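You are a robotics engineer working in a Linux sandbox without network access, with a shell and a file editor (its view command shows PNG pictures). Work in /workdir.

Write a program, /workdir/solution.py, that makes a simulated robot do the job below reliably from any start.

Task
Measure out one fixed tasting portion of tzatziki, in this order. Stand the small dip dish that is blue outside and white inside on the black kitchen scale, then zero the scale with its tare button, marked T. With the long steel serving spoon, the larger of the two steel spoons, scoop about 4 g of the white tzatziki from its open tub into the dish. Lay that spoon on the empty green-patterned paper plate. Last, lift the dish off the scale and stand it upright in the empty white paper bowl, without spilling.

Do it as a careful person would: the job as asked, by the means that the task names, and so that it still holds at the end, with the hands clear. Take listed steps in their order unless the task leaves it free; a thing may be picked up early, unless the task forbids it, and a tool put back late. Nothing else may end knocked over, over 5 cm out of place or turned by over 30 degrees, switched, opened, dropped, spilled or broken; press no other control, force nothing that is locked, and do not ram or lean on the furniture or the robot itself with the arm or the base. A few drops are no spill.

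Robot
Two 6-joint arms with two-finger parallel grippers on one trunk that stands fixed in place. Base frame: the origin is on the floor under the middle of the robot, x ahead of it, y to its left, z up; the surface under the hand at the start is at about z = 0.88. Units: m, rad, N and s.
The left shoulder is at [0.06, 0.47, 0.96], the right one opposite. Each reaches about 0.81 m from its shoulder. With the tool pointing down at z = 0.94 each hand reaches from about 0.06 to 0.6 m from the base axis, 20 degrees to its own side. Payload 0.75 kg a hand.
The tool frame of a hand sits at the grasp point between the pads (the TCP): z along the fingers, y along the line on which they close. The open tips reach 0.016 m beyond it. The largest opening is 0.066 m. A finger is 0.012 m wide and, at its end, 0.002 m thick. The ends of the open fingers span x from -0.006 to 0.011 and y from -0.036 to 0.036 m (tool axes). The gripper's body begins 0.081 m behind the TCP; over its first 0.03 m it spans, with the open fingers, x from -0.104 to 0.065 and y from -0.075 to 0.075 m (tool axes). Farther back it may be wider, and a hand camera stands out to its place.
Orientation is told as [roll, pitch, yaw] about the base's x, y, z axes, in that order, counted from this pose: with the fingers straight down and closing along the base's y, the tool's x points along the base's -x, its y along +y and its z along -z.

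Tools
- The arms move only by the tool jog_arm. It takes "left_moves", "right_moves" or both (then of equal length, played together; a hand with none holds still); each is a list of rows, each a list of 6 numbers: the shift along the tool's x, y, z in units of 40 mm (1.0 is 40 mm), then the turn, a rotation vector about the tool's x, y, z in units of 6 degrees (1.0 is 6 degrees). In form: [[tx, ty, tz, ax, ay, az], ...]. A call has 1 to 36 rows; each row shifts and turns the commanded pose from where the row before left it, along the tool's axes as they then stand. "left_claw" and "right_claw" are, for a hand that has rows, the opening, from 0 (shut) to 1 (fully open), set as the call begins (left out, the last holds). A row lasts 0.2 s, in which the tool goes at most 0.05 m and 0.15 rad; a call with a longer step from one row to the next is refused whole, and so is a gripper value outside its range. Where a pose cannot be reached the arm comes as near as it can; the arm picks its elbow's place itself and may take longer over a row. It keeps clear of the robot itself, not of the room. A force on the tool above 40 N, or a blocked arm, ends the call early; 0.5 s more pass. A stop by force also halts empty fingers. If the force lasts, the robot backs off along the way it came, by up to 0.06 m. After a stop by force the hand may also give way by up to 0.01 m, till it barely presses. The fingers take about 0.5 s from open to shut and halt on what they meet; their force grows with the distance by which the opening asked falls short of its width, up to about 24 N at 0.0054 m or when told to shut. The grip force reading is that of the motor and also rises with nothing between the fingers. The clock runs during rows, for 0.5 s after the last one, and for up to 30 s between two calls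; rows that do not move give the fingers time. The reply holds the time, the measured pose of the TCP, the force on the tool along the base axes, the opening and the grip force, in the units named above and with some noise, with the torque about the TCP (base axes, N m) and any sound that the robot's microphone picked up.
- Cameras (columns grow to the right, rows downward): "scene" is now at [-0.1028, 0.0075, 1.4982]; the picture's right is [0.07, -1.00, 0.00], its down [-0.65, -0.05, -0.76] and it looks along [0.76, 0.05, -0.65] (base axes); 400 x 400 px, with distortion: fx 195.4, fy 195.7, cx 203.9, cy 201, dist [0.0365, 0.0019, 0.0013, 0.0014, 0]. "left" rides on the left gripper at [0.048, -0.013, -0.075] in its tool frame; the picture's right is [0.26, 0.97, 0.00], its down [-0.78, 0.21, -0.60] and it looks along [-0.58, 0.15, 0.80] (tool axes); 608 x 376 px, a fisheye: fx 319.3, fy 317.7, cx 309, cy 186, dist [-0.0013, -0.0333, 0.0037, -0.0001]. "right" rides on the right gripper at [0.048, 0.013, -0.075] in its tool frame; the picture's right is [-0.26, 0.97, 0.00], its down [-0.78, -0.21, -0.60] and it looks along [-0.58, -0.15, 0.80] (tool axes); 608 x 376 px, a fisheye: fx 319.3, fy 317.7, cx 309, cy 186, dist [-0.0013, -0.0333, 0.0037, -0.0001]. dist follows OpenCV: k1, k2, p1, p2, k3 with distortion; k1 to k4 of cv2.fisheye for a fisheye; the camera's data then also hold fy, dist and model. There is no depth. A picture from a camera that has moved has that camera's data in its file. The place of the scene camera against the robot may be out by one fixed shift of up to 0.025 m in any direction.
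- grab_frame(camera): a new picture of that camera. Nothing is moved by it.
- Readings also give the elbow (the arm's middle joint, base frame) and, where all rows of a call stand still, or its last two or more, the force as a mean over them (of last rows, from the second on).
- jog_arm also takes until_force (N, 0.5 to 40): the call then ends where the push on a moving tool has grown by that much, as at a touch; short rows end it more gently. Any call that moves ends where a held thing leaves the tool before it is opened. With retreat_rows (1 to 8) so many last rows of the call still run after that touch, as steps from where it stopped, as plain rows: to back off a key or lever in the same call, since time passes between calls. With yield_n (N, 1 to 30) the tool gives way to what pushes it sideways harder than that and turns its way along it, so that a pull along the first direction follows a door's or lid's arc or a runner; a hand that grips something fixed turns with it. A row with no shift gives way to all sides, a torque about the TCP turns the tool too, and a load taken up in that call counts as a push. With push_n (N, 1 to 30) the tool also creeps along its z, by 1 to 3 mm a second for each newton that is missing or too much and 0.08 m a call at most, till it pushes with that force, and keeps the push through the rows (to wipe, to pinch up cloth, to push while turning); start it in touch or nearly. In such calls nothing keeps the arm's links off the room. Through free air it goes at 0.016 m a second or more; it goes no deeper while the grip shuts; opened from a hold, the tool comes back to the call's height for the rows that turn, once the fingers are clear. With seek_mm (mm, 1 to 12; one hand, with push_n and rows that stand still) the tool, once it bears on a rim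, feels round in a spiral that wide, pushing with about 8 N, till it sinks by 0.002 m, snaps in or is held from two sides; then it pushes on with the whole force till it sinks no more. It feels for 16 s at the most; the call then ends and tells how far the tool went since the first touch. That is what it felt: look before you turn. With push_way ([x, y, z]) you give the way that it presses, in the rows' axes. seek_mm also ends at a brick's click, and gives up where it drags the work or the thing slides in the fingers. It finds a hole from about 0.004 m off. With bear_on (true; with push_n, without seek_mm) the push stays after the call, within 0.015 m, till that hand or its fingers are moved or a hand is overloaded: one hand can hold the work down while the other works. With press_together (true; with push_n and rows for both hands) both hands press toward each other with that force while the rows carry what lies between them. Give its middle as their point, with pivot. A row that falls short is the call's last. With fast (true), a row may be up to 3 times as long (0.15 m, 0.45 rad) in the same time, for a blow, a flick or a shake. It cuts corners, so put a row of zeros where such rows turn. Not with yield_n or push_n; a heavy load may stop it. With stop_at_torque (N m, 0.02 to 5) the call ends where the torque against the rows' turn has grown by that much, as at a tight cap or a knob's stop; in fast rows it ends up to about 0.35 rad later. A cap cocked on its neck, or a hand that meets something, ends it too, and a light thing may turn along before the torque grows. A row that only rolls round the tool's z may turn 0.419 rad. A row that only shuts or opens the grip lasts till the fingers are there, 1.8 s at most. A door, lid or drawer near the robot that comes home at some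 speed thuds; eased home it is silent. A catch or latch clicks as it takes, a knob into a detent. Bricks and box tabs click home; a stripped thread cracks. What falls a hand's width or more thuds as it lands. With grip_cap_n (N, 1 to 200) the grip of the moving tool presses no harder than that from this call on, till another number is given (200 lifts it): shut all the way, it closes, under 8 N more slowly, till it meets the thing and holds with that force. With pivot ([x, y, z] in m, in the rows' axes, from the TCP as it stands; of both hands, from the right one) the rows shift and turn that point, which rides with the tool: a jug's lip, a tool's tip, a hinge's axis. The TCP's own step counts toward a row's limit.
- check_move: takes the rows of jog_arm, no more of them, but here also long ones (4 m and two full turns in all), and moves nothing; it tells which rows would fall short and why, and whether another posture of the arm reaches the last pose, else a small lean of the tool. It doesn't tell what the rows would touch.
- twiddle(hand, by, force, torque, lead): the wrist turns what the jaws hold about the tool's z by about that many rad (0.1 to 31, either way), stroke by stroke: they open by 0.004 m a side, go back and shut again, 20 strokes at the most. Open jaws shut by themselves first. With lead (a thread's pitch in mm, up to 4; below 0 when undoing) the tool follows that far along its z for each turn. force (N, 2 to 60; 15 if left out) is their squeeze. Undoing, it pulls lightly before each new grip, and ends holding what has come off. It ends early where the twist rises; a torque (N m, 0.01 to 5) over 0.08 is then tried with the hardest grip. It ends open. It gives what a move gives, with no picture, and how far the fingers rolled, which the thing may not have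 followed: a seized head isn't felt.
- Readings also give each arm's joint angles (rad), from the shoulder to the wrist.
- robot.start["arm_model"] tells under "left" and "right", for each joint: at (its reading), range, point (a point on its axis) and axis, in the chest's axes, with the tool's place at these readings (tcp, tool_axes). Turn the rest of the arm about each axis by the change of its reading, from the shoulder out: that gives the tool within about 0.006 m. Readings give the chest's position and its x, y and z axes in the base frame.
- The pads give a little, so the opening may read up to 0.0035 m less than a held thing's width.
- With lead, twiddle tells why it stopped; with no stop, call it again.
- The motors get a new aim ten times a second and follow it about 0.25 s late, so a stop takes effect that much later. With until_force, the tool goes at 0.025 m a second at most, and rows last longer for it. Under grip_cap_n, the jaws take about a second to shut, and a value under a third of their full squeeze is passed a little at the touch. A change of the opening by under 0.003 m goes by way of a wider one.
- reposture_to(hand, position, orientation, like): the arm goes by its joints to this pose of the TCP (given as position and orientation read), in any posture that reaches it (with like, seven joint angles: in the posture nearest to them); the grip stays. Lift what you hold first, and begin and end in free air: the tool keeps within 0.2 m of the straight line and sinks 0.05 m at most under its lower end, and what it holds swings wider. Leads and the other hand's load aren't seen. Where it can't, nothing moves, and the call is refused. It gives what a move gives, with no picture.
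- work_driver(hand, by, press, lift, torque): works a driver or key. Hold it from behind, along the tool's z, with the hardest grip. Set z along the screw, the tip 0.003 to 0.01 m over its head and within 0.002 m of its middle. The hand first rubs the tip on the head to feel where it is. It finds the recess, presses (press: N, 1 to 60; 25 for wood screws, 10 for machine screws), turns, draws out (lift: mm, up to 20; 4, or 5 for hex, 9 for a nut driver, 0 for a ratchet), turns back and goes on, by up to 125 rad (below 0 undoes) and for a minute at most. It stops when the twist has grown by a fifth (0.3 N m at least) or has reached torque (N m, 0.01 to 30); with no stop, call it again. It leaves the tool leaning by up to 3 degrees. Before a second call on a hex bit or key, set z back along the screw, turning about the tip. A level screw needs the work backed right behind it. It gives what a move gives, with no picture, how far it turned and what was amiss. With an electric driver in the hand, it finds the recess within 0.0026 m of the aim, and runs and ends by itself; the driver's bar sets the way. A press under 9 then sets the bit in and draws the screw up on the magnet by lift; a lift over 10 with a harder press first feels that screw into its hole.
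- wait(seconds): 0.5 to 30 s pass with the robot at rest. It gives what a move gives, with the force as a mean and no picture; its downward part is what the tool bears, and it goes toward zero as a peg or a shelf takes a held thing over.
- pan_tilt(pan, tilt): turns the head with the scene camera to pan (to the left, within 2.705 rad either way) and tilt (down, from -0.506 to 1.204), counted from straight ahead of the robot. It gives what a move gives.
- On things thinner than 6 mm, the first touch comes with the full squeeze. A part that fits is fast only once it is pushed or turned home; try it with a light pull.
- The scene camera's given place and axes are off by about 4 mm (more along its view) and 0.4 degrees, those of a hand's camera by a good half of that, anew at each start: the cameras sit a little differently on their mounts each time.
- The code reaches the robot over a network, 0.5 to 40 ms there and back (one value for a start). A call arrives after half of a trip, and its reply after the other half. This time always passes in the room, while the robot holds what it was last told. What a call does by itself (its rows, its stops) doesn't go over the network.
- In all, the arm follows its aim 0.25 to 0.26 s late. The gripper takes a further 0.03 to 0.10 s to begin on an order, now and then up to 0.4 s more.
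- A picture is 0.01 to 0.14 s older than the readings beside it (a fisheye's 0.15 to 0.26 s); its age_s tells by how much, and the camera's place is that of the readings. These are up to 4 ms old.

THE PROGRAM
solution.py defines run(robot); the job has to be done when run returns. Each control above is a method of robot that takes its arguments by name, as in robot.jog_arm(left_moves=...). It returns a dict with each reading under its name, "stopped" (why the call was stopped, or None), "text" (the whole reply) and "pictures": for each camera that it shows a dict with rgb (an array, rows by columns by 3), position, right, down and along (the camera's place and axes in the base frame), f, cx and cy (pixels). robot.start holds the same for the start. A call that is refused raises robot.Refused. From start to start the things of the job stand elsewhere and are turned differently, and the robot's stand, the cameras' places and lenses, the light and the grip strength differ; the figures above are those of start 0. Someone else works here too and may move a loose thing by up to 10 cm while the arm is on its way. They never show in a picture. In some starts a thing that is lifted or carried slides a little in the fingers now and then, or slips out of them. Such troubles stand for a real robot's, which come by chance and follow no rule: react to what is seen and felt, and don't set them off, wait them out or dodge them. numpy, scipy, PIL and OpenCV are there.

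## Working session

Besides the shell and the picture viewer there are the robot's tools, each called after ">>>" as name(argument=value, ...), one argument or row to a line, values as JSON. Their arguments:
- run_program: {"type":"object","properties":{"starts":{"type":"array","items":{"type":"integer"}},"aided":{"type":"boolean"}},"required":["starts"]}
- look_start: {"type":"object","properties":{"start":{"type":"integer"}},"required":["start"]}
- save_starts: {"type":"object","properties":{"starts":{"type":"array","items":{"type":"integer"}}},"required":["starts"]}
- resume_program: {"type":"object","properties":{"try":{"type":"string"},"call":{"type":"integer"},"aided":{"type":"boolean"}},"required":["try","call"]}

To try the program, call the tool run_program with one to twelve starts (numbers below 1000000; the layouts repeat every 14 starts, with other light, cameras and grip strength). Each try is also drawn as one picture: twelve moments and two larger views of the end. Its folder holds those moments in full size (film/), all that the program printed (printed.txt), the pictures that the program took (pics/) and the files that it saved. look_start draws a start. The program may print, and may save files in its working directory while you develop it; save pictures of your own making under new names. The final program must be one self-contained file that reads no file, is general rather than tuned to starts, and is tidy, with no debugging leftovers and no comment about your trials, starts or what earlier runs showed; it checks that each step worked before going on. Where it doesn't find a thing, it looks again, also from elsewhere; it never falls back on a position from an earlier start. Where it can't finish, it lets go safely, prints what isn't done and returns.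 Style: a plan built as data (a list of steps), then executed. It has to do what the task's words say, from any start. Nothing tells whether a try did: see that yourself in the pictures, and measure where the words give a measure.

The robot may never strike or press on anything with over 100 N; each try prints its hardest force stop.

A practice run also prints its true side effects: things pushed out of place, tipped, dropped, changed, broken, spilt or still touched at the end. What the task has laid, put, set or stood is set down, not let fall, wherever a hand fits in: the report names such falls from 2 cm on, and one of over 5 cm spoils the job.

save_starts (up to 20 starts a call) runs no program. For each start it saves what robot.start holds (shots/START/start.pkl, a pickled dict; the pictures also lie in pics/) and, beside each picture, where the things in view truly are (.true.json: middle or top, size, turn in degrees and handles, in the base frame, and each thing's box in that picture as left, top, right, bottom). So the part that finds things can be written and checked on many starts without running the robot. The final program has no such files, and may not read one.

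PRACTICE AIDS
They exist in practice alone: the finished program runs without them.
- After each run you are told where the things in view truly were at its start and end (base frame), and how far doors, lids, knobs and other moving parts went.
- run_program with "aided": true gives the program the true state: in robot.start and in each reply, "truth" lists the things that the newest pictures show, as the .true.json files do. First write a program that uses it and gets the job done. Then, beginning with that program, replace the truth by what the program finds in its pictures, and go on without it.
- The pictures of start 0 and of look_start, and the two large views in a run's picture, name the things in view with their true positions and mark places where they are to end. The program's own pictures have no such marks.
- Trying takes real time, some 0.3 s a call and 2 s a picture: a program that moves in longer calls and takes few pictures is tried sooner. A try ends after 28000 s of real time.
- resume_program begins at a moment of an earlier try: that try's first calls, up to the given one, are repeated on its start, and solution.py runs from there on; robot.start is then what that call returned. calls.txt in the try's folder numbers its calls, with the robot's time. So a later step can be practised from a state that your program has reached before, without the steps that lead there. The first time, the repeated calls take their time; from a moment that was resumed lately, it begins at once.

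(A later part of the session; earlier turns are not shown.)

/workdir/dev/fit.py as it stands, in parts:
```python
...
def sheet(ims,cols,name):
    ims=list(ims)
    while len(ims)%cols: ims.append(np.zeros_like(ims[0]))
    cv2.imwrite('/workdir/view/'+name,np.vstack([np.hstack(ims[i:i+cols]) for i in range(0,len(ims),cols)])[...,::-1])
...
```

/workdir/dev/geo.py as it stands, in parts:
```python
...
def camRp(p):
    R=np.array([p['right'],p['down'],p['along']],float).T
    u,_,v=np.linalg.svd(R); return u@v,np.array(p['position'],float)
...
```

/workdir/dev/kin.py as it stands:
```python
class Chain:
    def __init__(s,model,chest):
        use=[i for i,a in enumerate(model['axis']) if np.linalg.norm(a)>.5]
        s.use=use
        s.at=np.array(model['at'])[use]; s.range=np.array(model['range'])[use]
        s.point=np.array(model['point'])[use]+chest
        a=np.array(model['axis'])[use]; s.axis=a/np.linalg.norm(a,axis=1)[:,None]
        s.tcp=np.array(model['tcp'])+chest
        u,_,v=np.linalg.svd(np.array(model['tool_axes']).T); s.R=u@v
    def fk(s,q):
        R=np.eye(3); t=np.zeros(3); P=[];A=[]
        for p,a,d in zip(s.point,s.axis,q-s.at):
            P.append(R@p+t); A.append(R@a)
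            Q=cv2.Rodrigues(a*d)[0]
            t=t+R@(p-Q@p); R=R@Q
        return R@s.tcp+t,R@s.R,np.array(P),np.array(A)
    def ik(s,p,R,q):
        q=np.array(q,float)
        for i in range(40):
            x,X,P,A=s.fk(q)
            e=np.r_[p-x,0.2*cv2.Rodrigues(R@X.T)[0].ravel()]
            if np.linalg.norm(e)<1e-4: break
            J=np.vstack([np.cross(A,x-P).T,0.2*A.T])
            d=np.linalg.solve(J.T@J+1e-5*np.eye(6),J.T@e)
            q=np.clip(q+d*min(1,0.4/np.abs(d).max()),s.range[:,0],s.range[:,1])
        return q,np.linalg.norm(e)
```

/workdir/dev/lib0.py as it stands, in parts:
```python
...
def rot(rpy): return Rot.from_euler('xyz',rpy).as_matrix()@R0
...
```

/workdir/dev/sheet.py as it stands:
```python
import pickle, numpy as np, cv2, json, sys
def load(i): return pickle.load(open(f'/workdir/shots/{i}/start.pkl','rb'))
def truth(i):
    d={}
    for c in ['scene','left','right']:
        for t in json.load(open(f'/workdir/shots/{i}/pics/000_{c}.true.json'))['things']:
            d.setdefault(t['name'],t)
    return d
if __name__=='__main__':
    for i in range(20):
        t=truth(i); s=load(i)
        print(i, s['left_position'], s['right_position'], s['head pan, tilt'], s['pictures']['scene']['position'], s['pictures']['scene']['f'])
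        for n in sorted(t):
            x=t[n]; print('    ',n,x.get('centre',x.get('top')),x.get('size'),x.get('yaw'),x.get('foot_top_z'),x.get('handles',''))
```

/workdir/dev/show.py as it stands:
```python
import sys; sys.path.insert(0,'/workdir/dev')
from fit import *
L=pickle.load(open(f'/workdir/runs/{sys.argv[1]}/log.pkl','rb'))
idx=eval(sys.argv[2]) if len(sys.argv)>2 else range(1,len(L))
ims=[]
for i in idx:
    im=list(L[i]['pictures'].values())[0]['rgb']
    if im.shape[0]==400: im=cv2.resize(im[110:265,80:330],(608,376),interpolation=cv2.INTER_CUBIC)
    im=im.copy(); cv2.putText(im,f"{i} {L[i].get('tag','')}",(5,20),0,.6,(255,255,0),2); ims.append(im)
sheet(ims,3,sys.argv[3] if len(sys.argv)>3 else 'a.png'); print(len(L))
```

View /workdir/view/a.png

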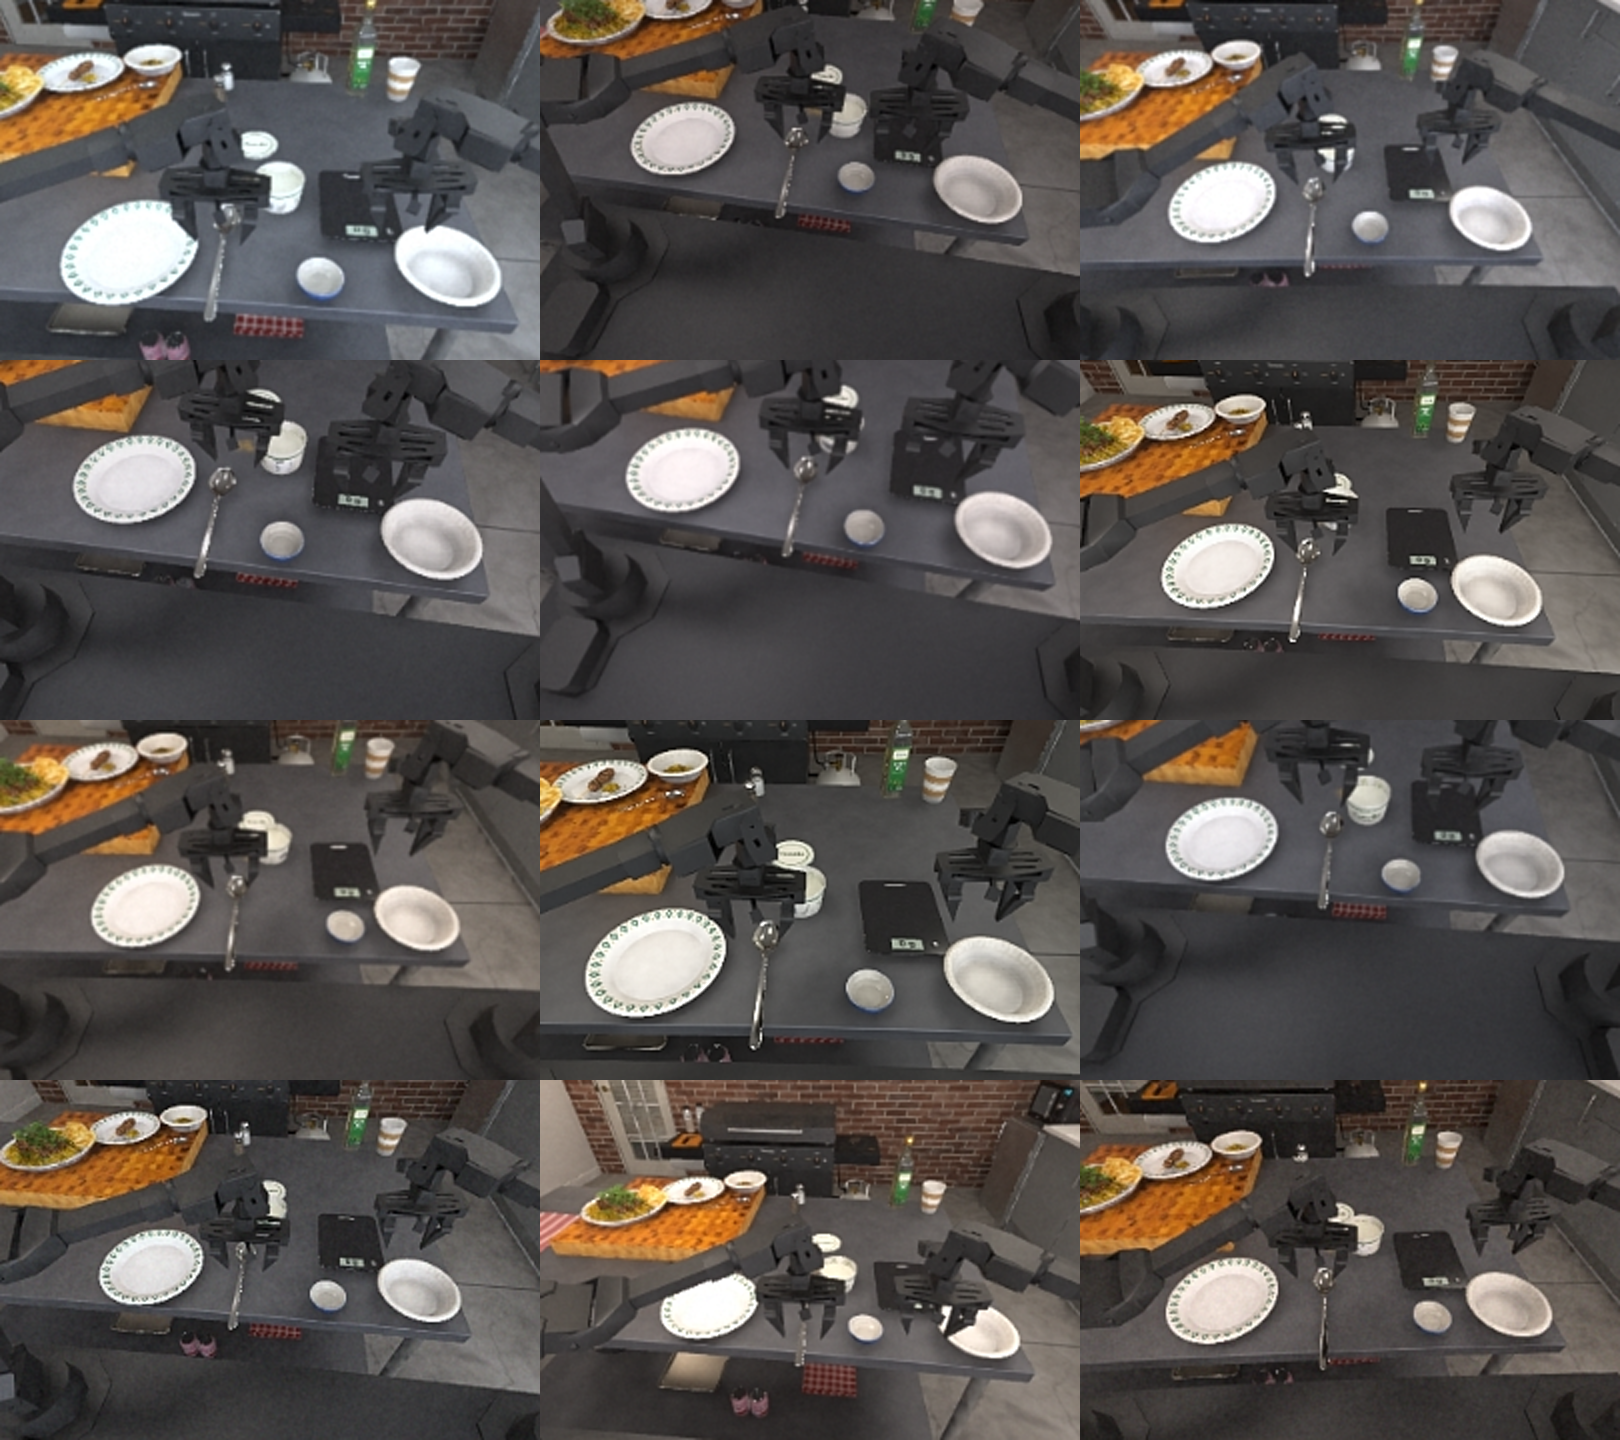

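```bash
cd /workdir; python3 dev/show.py 017_start0 "[2,3,4,5,6,7,8,9,12,13,16,17]"; ls runs/014_start0; for f in runs/014_start0/*.txt runs/014_start0/*.json; do echo == $f; tail -c 1500 $f; done
```

```text
19
calls.txt
film
film.png
log.pkl
pics
printed.txt
solution.py
== runs/014_start0/calls.txt
81 97.3 s jog_arm
82 98.3 s jog_arm
83 99.4 s jog_arm
84 99.4 s grab_frame
85 100.4 s jog_arm
86 101.5 s jog_arm
87 102.4 s jog_arm
88 103.4 s jog_arm
89 103.4 s grab_frame
90 104.5 s jog_arm
91 105.5 s jog_arm
92 106.4 s jog_arm
93 107.4 s jog_arm
94 107.4 s grab_frame
95 110.9 s wait
96 110.9 s grab_frame
97 112.5 s jog_arm
98 113.4 s jog_arm
99 113.5 s grab_frame
100 115.4 s jog_arm
101 115.4 s grab_frame
102 117.0 s jog_arm
103 117.0 s grab_frame
104 120.5 s jog_arm
105 120.6 s grab_frame
106 121.9 s jog_arm
107 123.0 s jog_arm
108 123.1 s grab_frame
109 124.6 s jog_arm
110 127.2 s wait
111 127.2 s grab_frame
112 128.5 s jog_arm
113 131.0 s wait
114 131.1 s grab_frame
115 132.4 s jog_arm
116 132.4 s grab_frame
117 135.0 s wait
118 135.0 s grab_frame
119 136.5 s jog_arm
120 136.6 s grab_frame
121 137.9 s jog_arm
122 137.9 s grab_frame
123 139.3 s jog_arm
124 139.3 s grab_frame
125 140.6 s jog_arm
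126 140.7 s grab_frame
127 143.2 s wait
128 143.2 s grab_frame
129 145.1 s jog_arm
130 145.8 s jog_arm
131 145.9 s grab_frame
132 148.4 s wait
133 148.4 s grab_frame
134 152.0 s wait
135 152.0 s grab_frame
136 157.5 s wait
137 157.6 s grab_frame
138 159.7 s jog_arm
139 159.7 s grab_frame
140 162.4 s jog_arm
141 163.6 s jog_arm
142 163.7 s grab_frame
143 166.2 s jog_arm
144 167.5 s jog_arm
145 168.7 s jog_arm
146 168.7 s grab_frame
147 171.0 s jog_arm
148 171.1 s grab_frame
149 173.8 s jog_arm
150 173.9 s grab_frame
151 176.0 s jog_arm
152 176.0 s grab_frame
153 176.1 s grab_frame
== runs/014_start0/printed.txt
.347, 0.311, 0.993], 'yaw': -21.0, 'tilt': 11, 'foot_top_z': [0.956, 1.029], 'handles': [[0.312, 0.324, 0.999]]}
left t 166.2 to [0.308 0.322 0.942] err mm [ 26.  -20.5 -26.7] deg [ -9.2 -10.2  -0.5] F [-3.7, 1.3, 32.5] w 0.0106 24.2
left t 167.5 to [0.287 0.338 0.964] err mm [ 15.9  -8.8 -57.6] deg [-5.8 -6.2 -0. ] F [-0.9, -0.9, -7.6] w 0.0 20.0
left t 168.7 to [0.291 0.332 0.993] err mm [  9.7  -6.4 -59.9] deg [-6.1 -6.  -0.1] F [2.9, 0.9, -5.3] w 0.0 20.0
  settled [-7.208  3.864 -9.541] [ 0.001  0.596 -0.06 ]
   TRUTH {'name': 'serving spoon', 'centre': [0.34, 0.306, 0.934], 'yaw': -29.0, 'tilt': 93, 'foot_top_z': [0.884, 0.984], 'handles': [[0.307, 0.324, 0.94]]}
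left t 171.0 to [0.291 0.332 0.965] err mm [ 17.8 -14.6 -46.7] deg [-7.3 -7.2 -0.3] F [0.7, -1.0, 7.4] w 0.0 20.3
   TRUTH {'name': 'serving spoon', 'centre': [0.349, 0.302, 0.92], 'yaw': -28.0, 'tilt': 94, 'foot_top_z': [0.878, 0.962], 'handles': [[0.315, 0.319, 0.924]]}
left t 173.8 to [0.291 0.332 0.965] err mm [ 17.8 -15.4 -46.2] deg [-7.7 -7.3 -0.5] F [0.5, -2.3, 2.2] w 0.03 0.0
   TRUTH {'name': 'serving spoon', 'centre': [0.345, 0.303, 0.903], 'yaw': -26.0, 'tilt': 15, 'foot_top_z': [0.871, 0.935], 'handles': [[0.312, 0.319, 0.907]]}
left t 176.0 to [0.271 0.332 1.085] err mm [  3.1   4.8 -61.5] deg [-6.  -6.4  0.2] F [5.3, -1.4, -9.8] w 0.03 0.0
   TRUTH {'name': 'serving spoon', 'centre': [0.345, 0.303, 0.903], 'yaw': -26.0, 'tilt': 13, 'foot_top_z': [0.873, 0.934], 'handles': [[0.311, 0.319, 0.907]]}
== runs/014_start0/*.jsontail: cannot open 'runs/014_start0/*.json' for reading: No such file or directory
```

View /workdir/view/a.png

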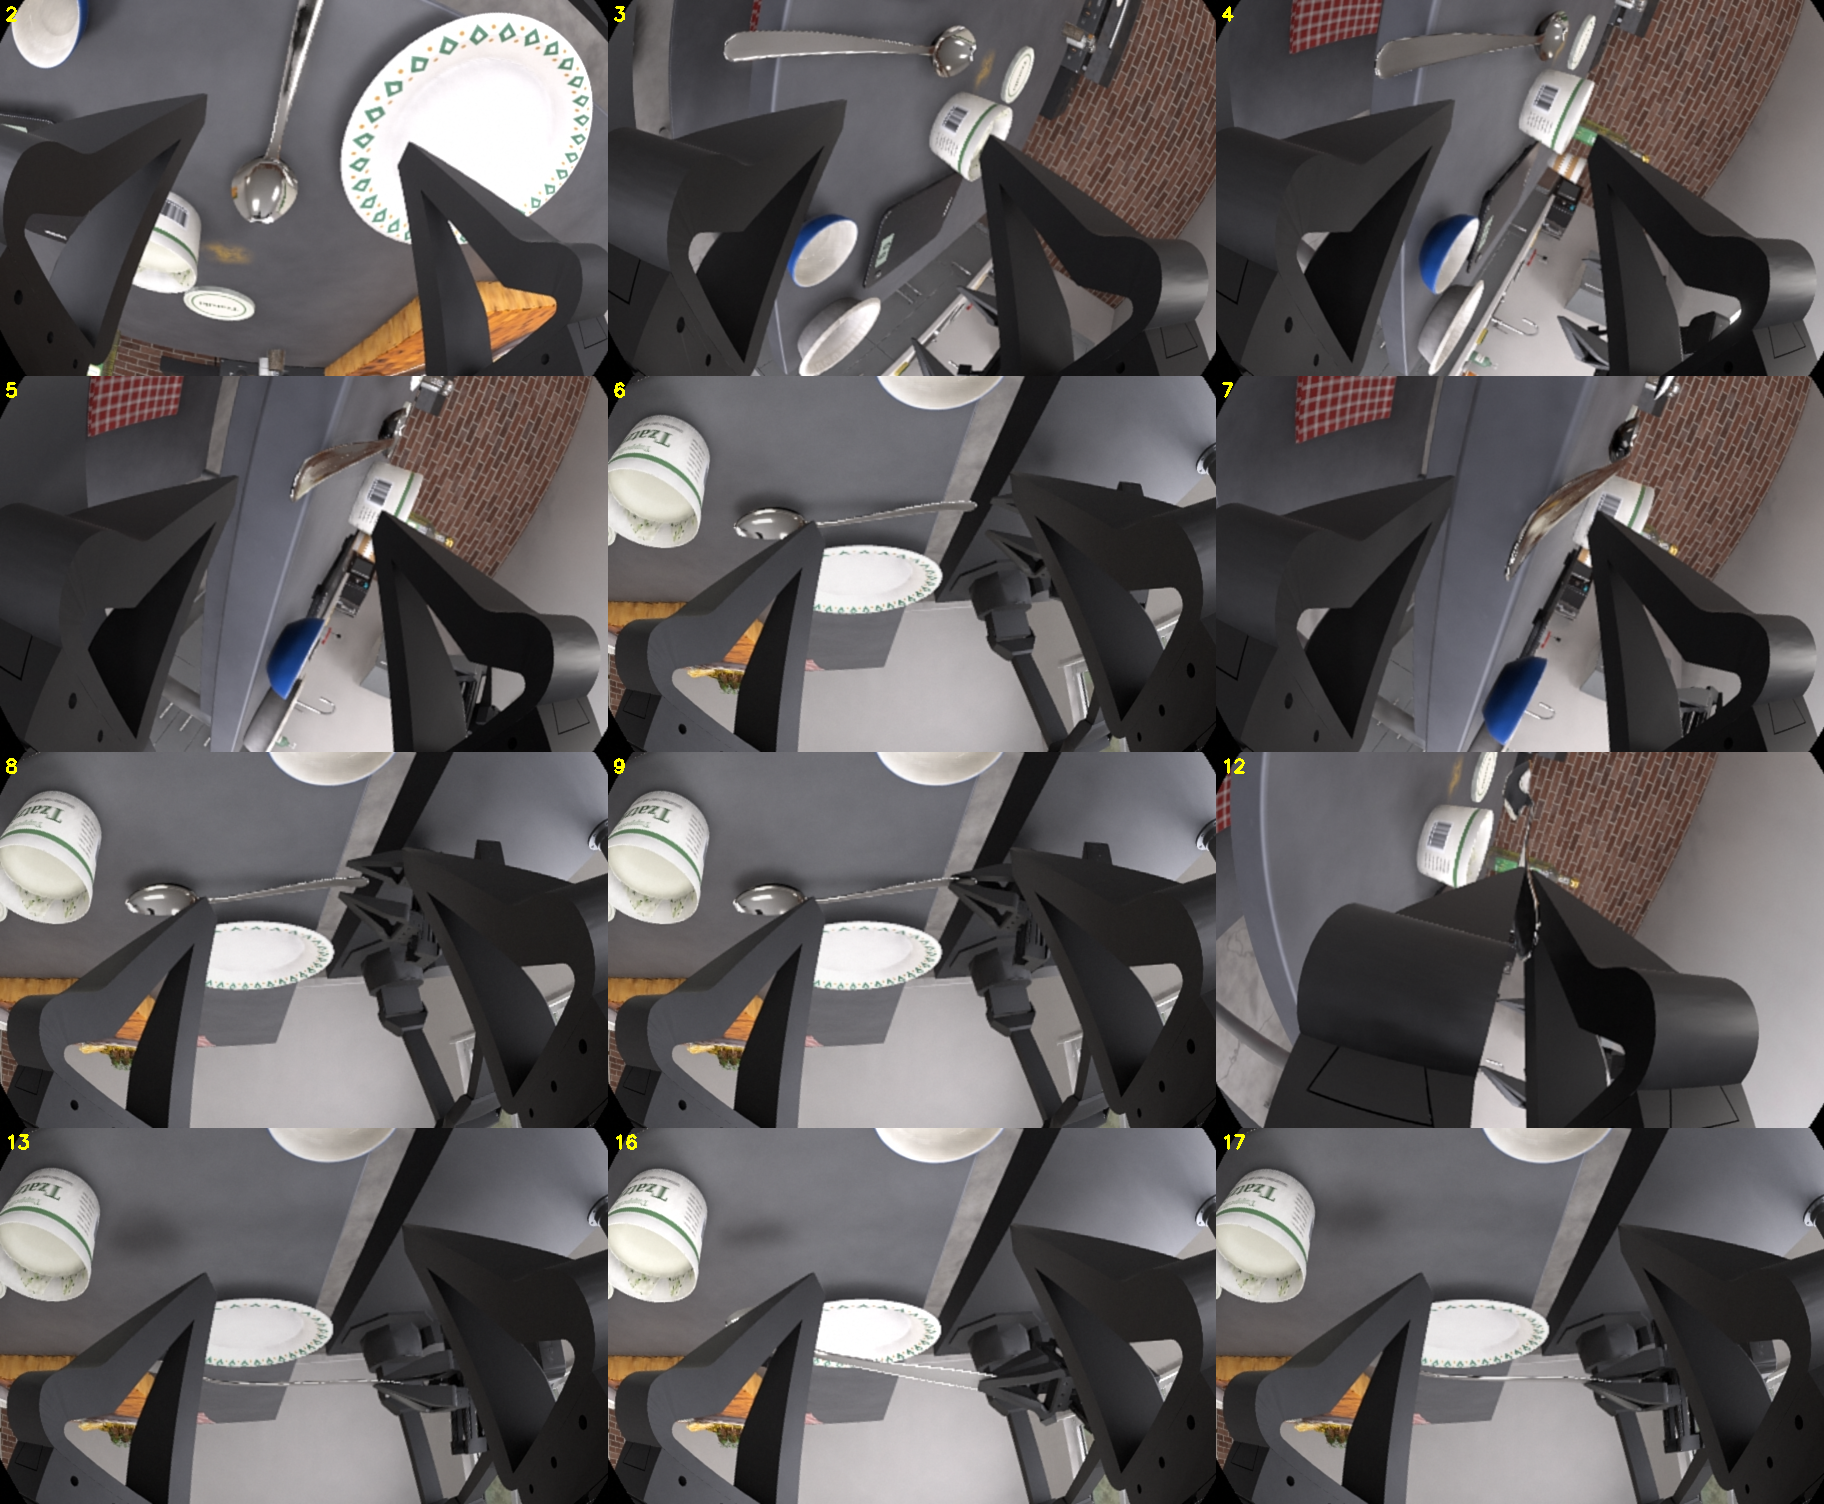

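```bash
cd /workdir; python3 - <<'E'
import sys; sys.path.insert(0,'dev')
from sheet import *
from fit import *
from lib0 import rot
exec(open('dev/kin.py').read())
np.set_printoptions(precision=4,suppress=True,linewidth=200)
L=pickle.load(open('runs/003_start1/log.pkl','rb'))
s=L[0]; print([k for k in s])
for h in ['left','right']:
    m=s['arm_model'][h]; print({k:np.round(v,4).tolist() for k,v in m.items()})
    c=Chain(m,np.array(s['chest position']))
    E=[]
    for r in L[1:]:
        p,R,_,_=c.fk(np.array(r[h+'_joint angles'])[c.use])
        E.append(np.r_[(p-r[h+'_position'])*1000,np.degrees(Rot.from_matrix(R@rot(r[h+'_orientation']).T).as_rotvec())])
    print(np.mean(E,0),np.std(E,0))
ims=[]
for h in ['left','right']:
    A=np.array([load(i)['pictures'][h]['rgb'] for i in range(20)]).astype(float)
    ims.append(np.clip(A.mean(0)*1.8,0,255).astype(np.uint8))
    for i in range(4):
        s=load(i); p=s['pictures'][h]; R,t=camRp(p); Q=rot(s[h+'_orientation'])
        print(h,Q.T@(t-s[h+'_position']),(Q.T@R).ravel(),p['f'],p['cx'],p['cy'])
ims=[cv2.resize(i,None,fx=1.5,fy=1.5) for i in ims]
sheet(ims,2,'a.png')
E
```

```text
['stopped', 'text', 'time', 'left_position', 'left_orientation', 'left_wrist_force', 'left_torque', 'left_width', 'left_finger_force', 'left_joint angles', 'left_elbow', 'right_position', 'right_orientation', 'right_wrist_force', 'right_torque', 'right_width', 'right_finger_force', 'right_joint angles', 'right_elbow', 'chest position', 'chest axes', 'head pan, tilt', 'truth', 'arm_model', 'tag', 'pictures']Traceback (most recent call last):
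  File "<stdin>", line 10, in <module>
    return _wrapfunc(a, 'round', decimals=decimals, out=out)
    return _wrapit(obj, method, *args, **kwds)
    result = getattr(arr, method)(*args, **kwds)
numpy._core._exceptions._UFuncOutputCastingError: Cannot cast ufunc 'multiply' output from dtype('float64') to dtype('bool') with casting rule 'same_kind'
```

View /workdir/view/a.png

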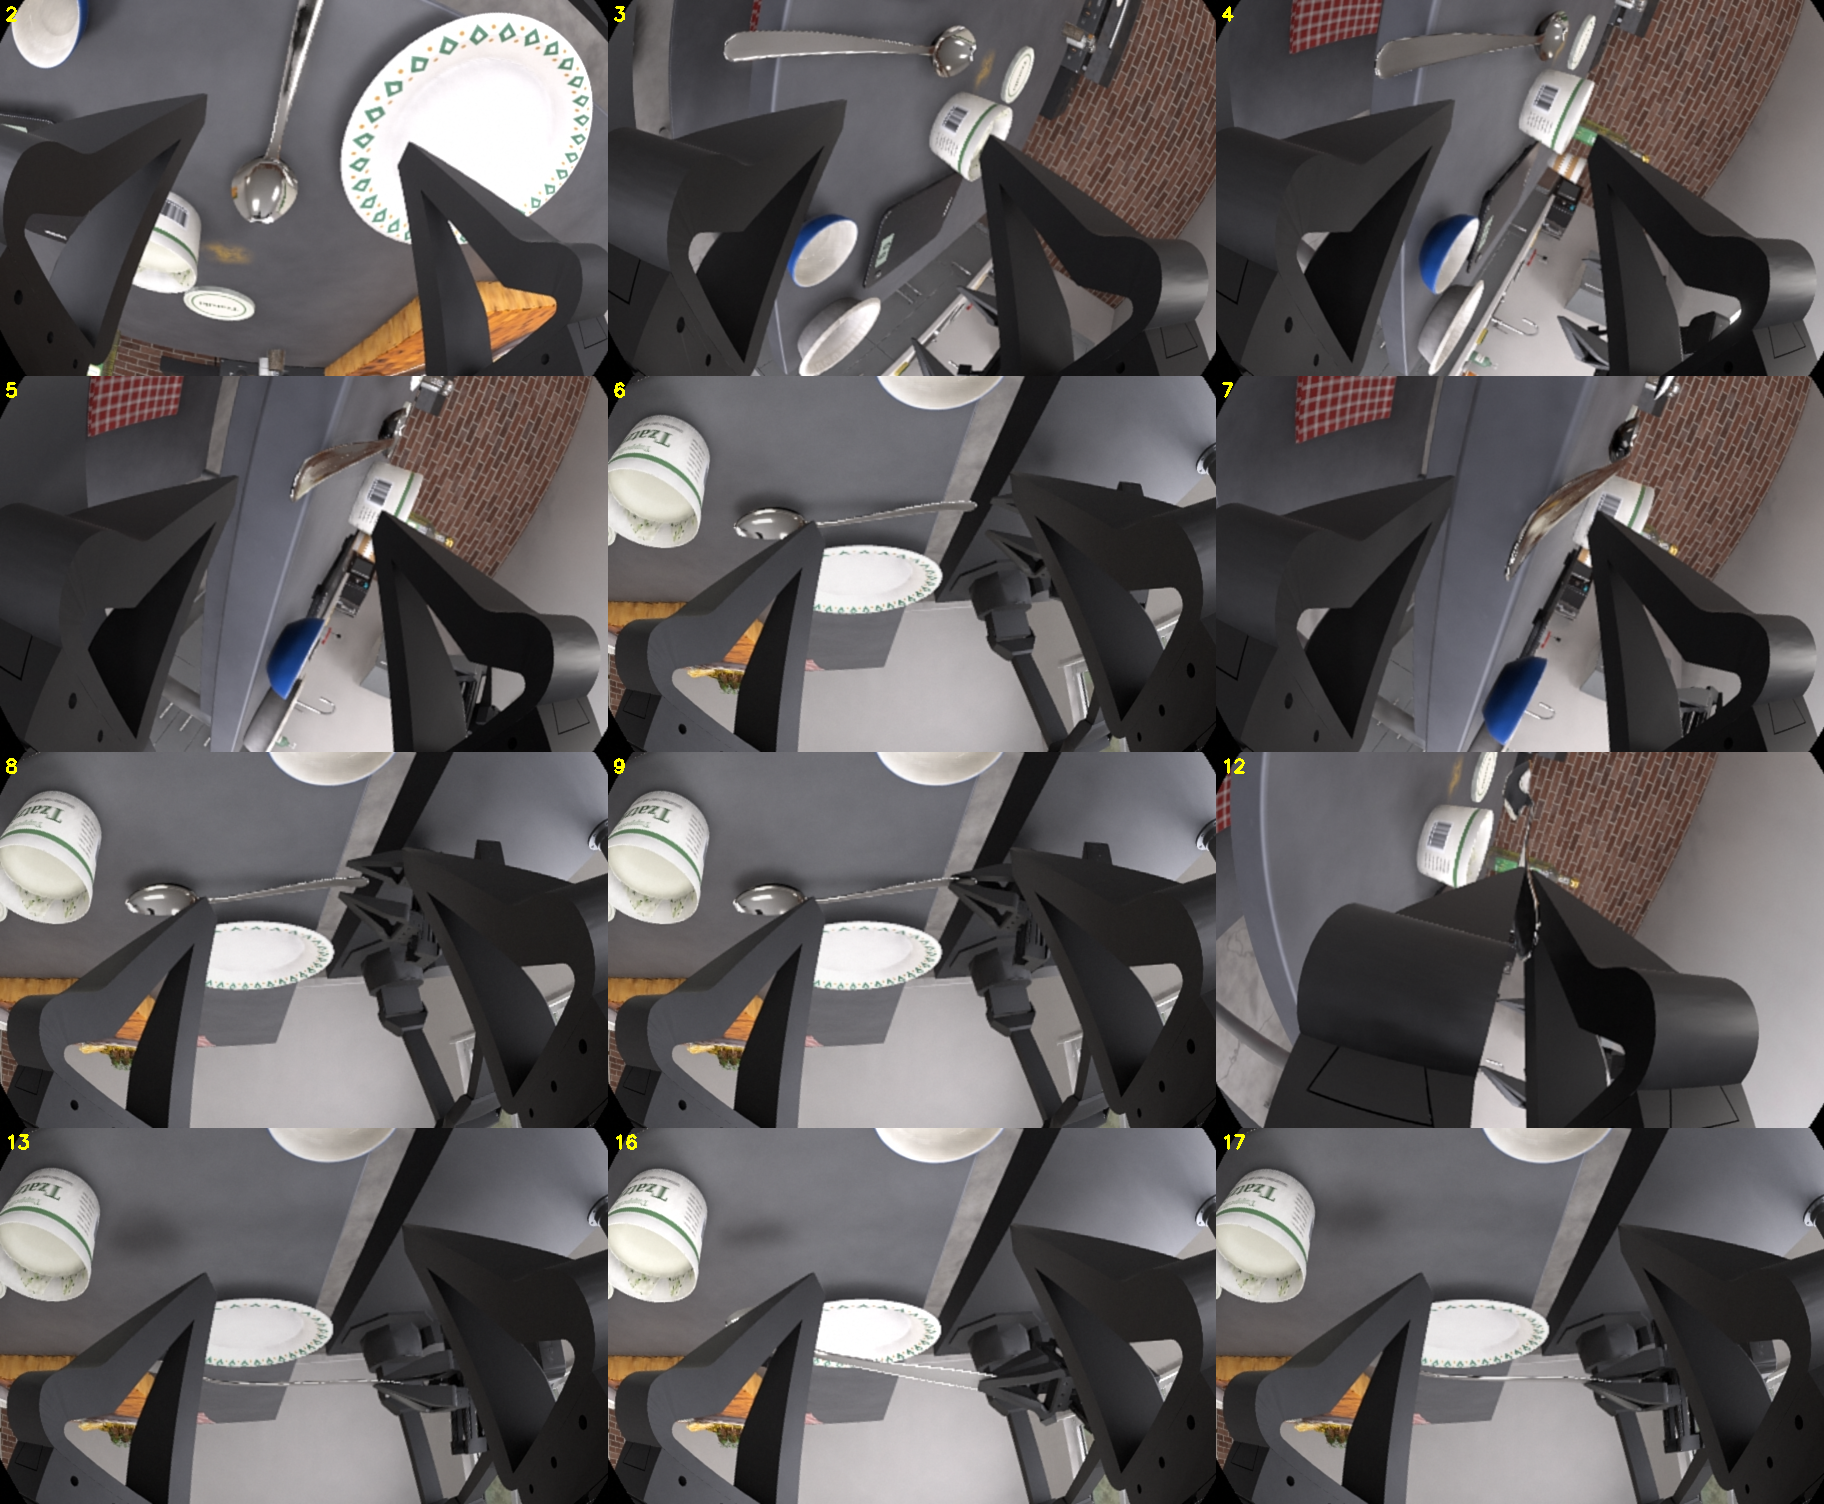

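```bash
cd /workdir; python3 - <<'E'
import sys; sys.path.insert(0,'dev')
from sheet import *
from fit import *
from lib0 import rot
exec(open('dev/kin.py').read())
np.set_printoptions(precision=4,suppress=True,linewidth=200)
L=pickle.load(open('runs/003_start1/log.pkl','rb'))
s=L[0]
for h in ['left','right']:
    m=s['arm_model'][h]; print(m)
    c=Chain(m,np.array(s['chest position']))
    E=[]
    for r in L[1:]:
        p,R,_,_=c.fk(np.array(r[h+'_joint angles'])[c.use])
        E.append(np.r_[(p-r[h+'_position'])*1000,np.degrees(Rot.from_matrix(R@rot(r[h+'_orientation']).T).as_rotvec())])
    print(np.mean(E,0),np.std(E,0))
ims=[]
for h in ['left','right']:
    A=np.array([load(i)['pictures'][h]['rgb'] for i in range(20)]).astype(float)
    ims.append(np.clip(A.mean(0)*1.8,0,255).astype(np.uint8))
    for i in range(4):
        s=load(i); p=s['pictures'][h]; R,t=camRp(p); Q=rot(s[h+'_orientation'])
        print(h,Q.T@(t-s[h+'_position']),(Q.T@R).ravel(),p['f'],p['cx'],p['cy'])
sheet(ims,2,'a.png')
print({(tuple(load(i)['chest position']),tuple(np.ravel(load(i)['chest axes']))) for i in range(20)})
E
```

```text
{'at': [1.05243, 0.26546, 0.0, 1.21632, 0.00227, 1.67377, 1.05051], 'range': [[-3.05433, 3.05433], [-1.81514, 1.22173], [0.0, 0.0], [0.03491, 3.10669], [-3.05433, 3.05433], [-1.8326, 2.19911], [-3.05433, 3.05433]], 'point': [[0.06, 0.47, -0.048], [0.06, 0.47, 0.0], [0.06, 0.47, 0.0], [0.1275, 0.3517, 0.2739], [0.2261, 0.1787, 0.2916], [0.2755, 0.0921, 0.3005], [0.2746, 0.0933, 0.1958]], 'axis': [[0.0, 0.0, -1.0], [0.8687, 0.4954, 0.0], [0.0, 0.0, 0.0], [0.8687, 0.4954, 0.0], [-0.4934, 0.8652, -0.0889], [0.8688, 0.4952, -0.0022], [0.0088, -0.011, 0.9999]], 'slides': [False, False, False, False, False, False, False], 'tcp': [0.2738, 0.0943, 0.1008], 'tool_axes':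 [[-1.0, 0.0014, 0.0081], [0.0015, 0.9999, 0.011], [-0.008, 0.011, -0.9999]]}
[-0.0208 -0.0768  0.0556  0.0043 -0.0245 -0.0131] [0.1907 0.2455 0.2545 0.0647 0.0491 0.0694]
{'at': [1.04947, 0.24522, 0.0, 1.24494, 0.00122, 1.6619, 1.04772], 'range': [[-3.05433, 3.05433], [-1.81514, 1.22173], [0.0, 0.0], [0.03491, 3.10669], [-3.05433, 3.05433], [-1.8326, 2.19911], [-3.05433, 3.05433]], 'point': [[0.06, -0.47, -0.0481], [0.06, -0.47, 0.0], [0.06, -0.47, 0.0], [0.1251, -0.3567, 0.2766], [0.2244, -0.1839, 0.2927], [0.274, -0.0974, 0.3007], [0.2733, -0.0983, 0.196]], 'axis': [[0.0, 0.0, 1.0], [-0.8671, 0.4981, 0.0], [0.0, 0.0, 0.0], [-0.8671, 0.4981, 0.0], [0.4965, 0.8643, 0.0805], [-0.8672, 0.498, 0.0012], [-0.0063, -0.0084, -0.9999]], 'slides': [False, False, False, False, False, False, False], 'tcp': [0.2728, -0.0991, 0.101], 'tool_axes': [[-1.0, -0.001, 0.0055], [-0.001, 1.0, -0.0084], [-0.0055, -0.0084, -1.0]]}
[ 0.091  -0.1279  0.1858 -0.0147 -0.0088 -0.023 ] [0.255  0.2114 0.3009 0.0544 0.0726 0.0412]
left [ 0.0481 -0.0129 -0.0756] [ 0.2564 -0.7758 -0.5766  0.9666  0.2058  0.1529  0.     -0.5965  0.8026] 319.3 309.0 186.0
left [ 0.0482 -0.0132 -0.0756] [ 0.258  -0.7748 -0.5771  0.9662  0.2064  0.1548 -0.0008 -0.5975  0.8019] 319.3 309.0 186.0
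left [ 0.0476 -0.0118 -0.076 ] [ 0.2566 -0.7755 -0.5769  0.9665  0.2055  0.1537 -0.0006 -0.597   0.8023] 319.3 309.0 186.0
left [ 0.047  -0.0122 -0.0759] [ 0.2548 -0.7759 -0.5772  0.967   0.2033  0.1536 -0.0018 -0.5972  0.8021] 319.3 309.0 186.0
right [ 0.0485  0.0137 -0.0751] [-0.257  -0.7751 -0.5772  0.9664 -0.2069 -0.1524 -0.0013 -0.597   0.8022] 319.3 309.0 186.0
right [ 0.0482  0.0138 -0.0749] [-0.2537 -0.7766 -0.5767  0.9673 -0.204  -0.1508 -0.0006 -0.5961  0.8029] 319.3 309.0 186.0
right [ 0.0465  0.0114 -0.0749] [-0.2547 -0.7761 -0.5769  0.967  -0.2044 -0.152   0.0001 -0.5966  0.8025] 319.3 309.0 186.0
right [ 0.0467  0.0111 -0.075 ] [-0.2569 -0.7754 -0.5769  0.9664 -0.2075 -0.1514 -0.0023 -0.5964  0.8027] 319.3 309.0 186.0
{((-0.0, -0.0, 0.9601), (np.float64(1.0), np.float64(-0.0002), np.float64(0.0), np.float64(0.0002), np.float64(1.0), np.float64(0.0), np.float64(0.0), np.float64(0.0), np.float64(1.0))), ((0.0001, 0.0, 0.9601), (np.float64(1.0), np.float64(0.0), np.float64(0.0), np.float64(0.0), np.float64(1.0), np.float64(0.0), np.float64(0.0), np.float64(0.0), np.float64(1.0))), ((0.0, -0.0001, 0.9601), (np.float64(1.0), np.float64(-0.0002), np.float64(0.0), np.float64(0.0002), np.float64(1.0), np.float64(0.0), np.float64(0.0), np.float64(0.0), np.float64(1.0))), ((0.0, 0.0001, 0.96), (np.float64(1.0), np.float64(0.0), np.float64(0.0), np.float64(0.0), np.float64(1.0), np.float64(0.0), np.float64(0.0), np.float64(0.0), np.float64(1.0))), ((0.0001, 0.0001, 0.9599), (np.float64(1.0), np.float64(0.0), np.float64(0.0), np.float64(0.0), np.float64(1.0), np.float64(0.0), np.float64(0.0), np.float64(0.0), np.float64(1.0))), ((-0.0, -0.0001, 0.96), (np.float64(1.0), np.float64(-0.0002), np.float64(0.0), np.float64(0.0002), np.float64(1.0), np.float64(0.0), np.float64(0.0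), np.float64(0.0), np.float64(1.0))), ((-0.0, -0.0, 0.96), (np.float64(1.0), np.float64(0.0), np.float64(0.0), np.float64(0.0), np.float64(1.0), np.float64(0.0), np.float64(0.0), np.float64(0.0), np.float64(1.0))), ((0.0, 0.0002, 0.96), (np.float64(1.0), np.float64(-0.0002), np.float64(0.0), np.float64(0.0002), np.float64(1.0), np.float64(0.0), np.float64(0.0), np.float64(0.0), np.float64(1.0))), ((-0.0001, -0.0001, 0.9601), (np.float64(1.0), np.float64(0.0), np.float64(0.0), np.float64(0.0), np.float64(1.0), np.float64(0.0), np.float64(0.0), np.float64(0.0), np.float64(1.0))), ((-0.0001, 0.0001, 0.96), (np.float64(1.0), np.float64(-0.0002), np.float64(0.0), np.float64(0.0002), np.float64(1.0), np.float64(0.0), np.float64(0.0), np.float64(0.0), np.float64(1.0))), ((-0.0002, -0.0001, 0.9599), (np.float64(1.0), np.float64(0.0), np.float64(0.0), np.float64(0.0), np.float64(1.0), np.float64(0.0), np.float64(0.0), np.float64(0.0), np.float64(1.0))), ((0.0001, -0.0001, 0.9601), (np.float64(1.0), np.float64(-0.0002), np.float64(0.0), np.float64(0.0002), np.float64(1.0), np.float64(0.0), np.float64(0.0), np.float64(0.0), np.float64(1.0))), ((-0.0, 0.0002, 0.96), (np.float64(1.0), np.float64(0.0), np.float64(0.0), np.float64(0.0), np.float64(1.0), np.float64(0.0), np.float64(0.0), np.float64(0.0), np.float64(1.0))), ((-0.0, 0.0001, 0.9598), (np.float64(1.0), np.float64(0.0), np.float64(0.0), np.float64(0.0), np.float64(1.0), np.float64(0.0), np.float64(0.0), np.float64(0.0), np.float64(1.0))), ((-0.0001, 0.0, 0.9599), (np.float64(1.0), np.float64(-0.0002), np.float64(0.0), np.float64(0.0002), np.float64(1.0), np.float64(0.0), np.float64(0.0), np.float64(0.0), np.float64(1.0))), ((-0.0, 0.0001, 0.9599), (np.float64(1.0), np.float64(-0.0002), np.float64(0.0), np.float64(0.0002), np.float64(1.0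), np.float64(0.0), np.float64(0.0), np.float64(0.0), np.float64(1.0))), ((0.0, -0.0, 0.96), (np.float64(1.0), np.float64(-0.0002), np.float64(0.0), np.float64(0.0002), np.float64(1.0), np.float64(0.0), np.float64(0.0), np.float64(0.0), np.float64(1.0)))}
```

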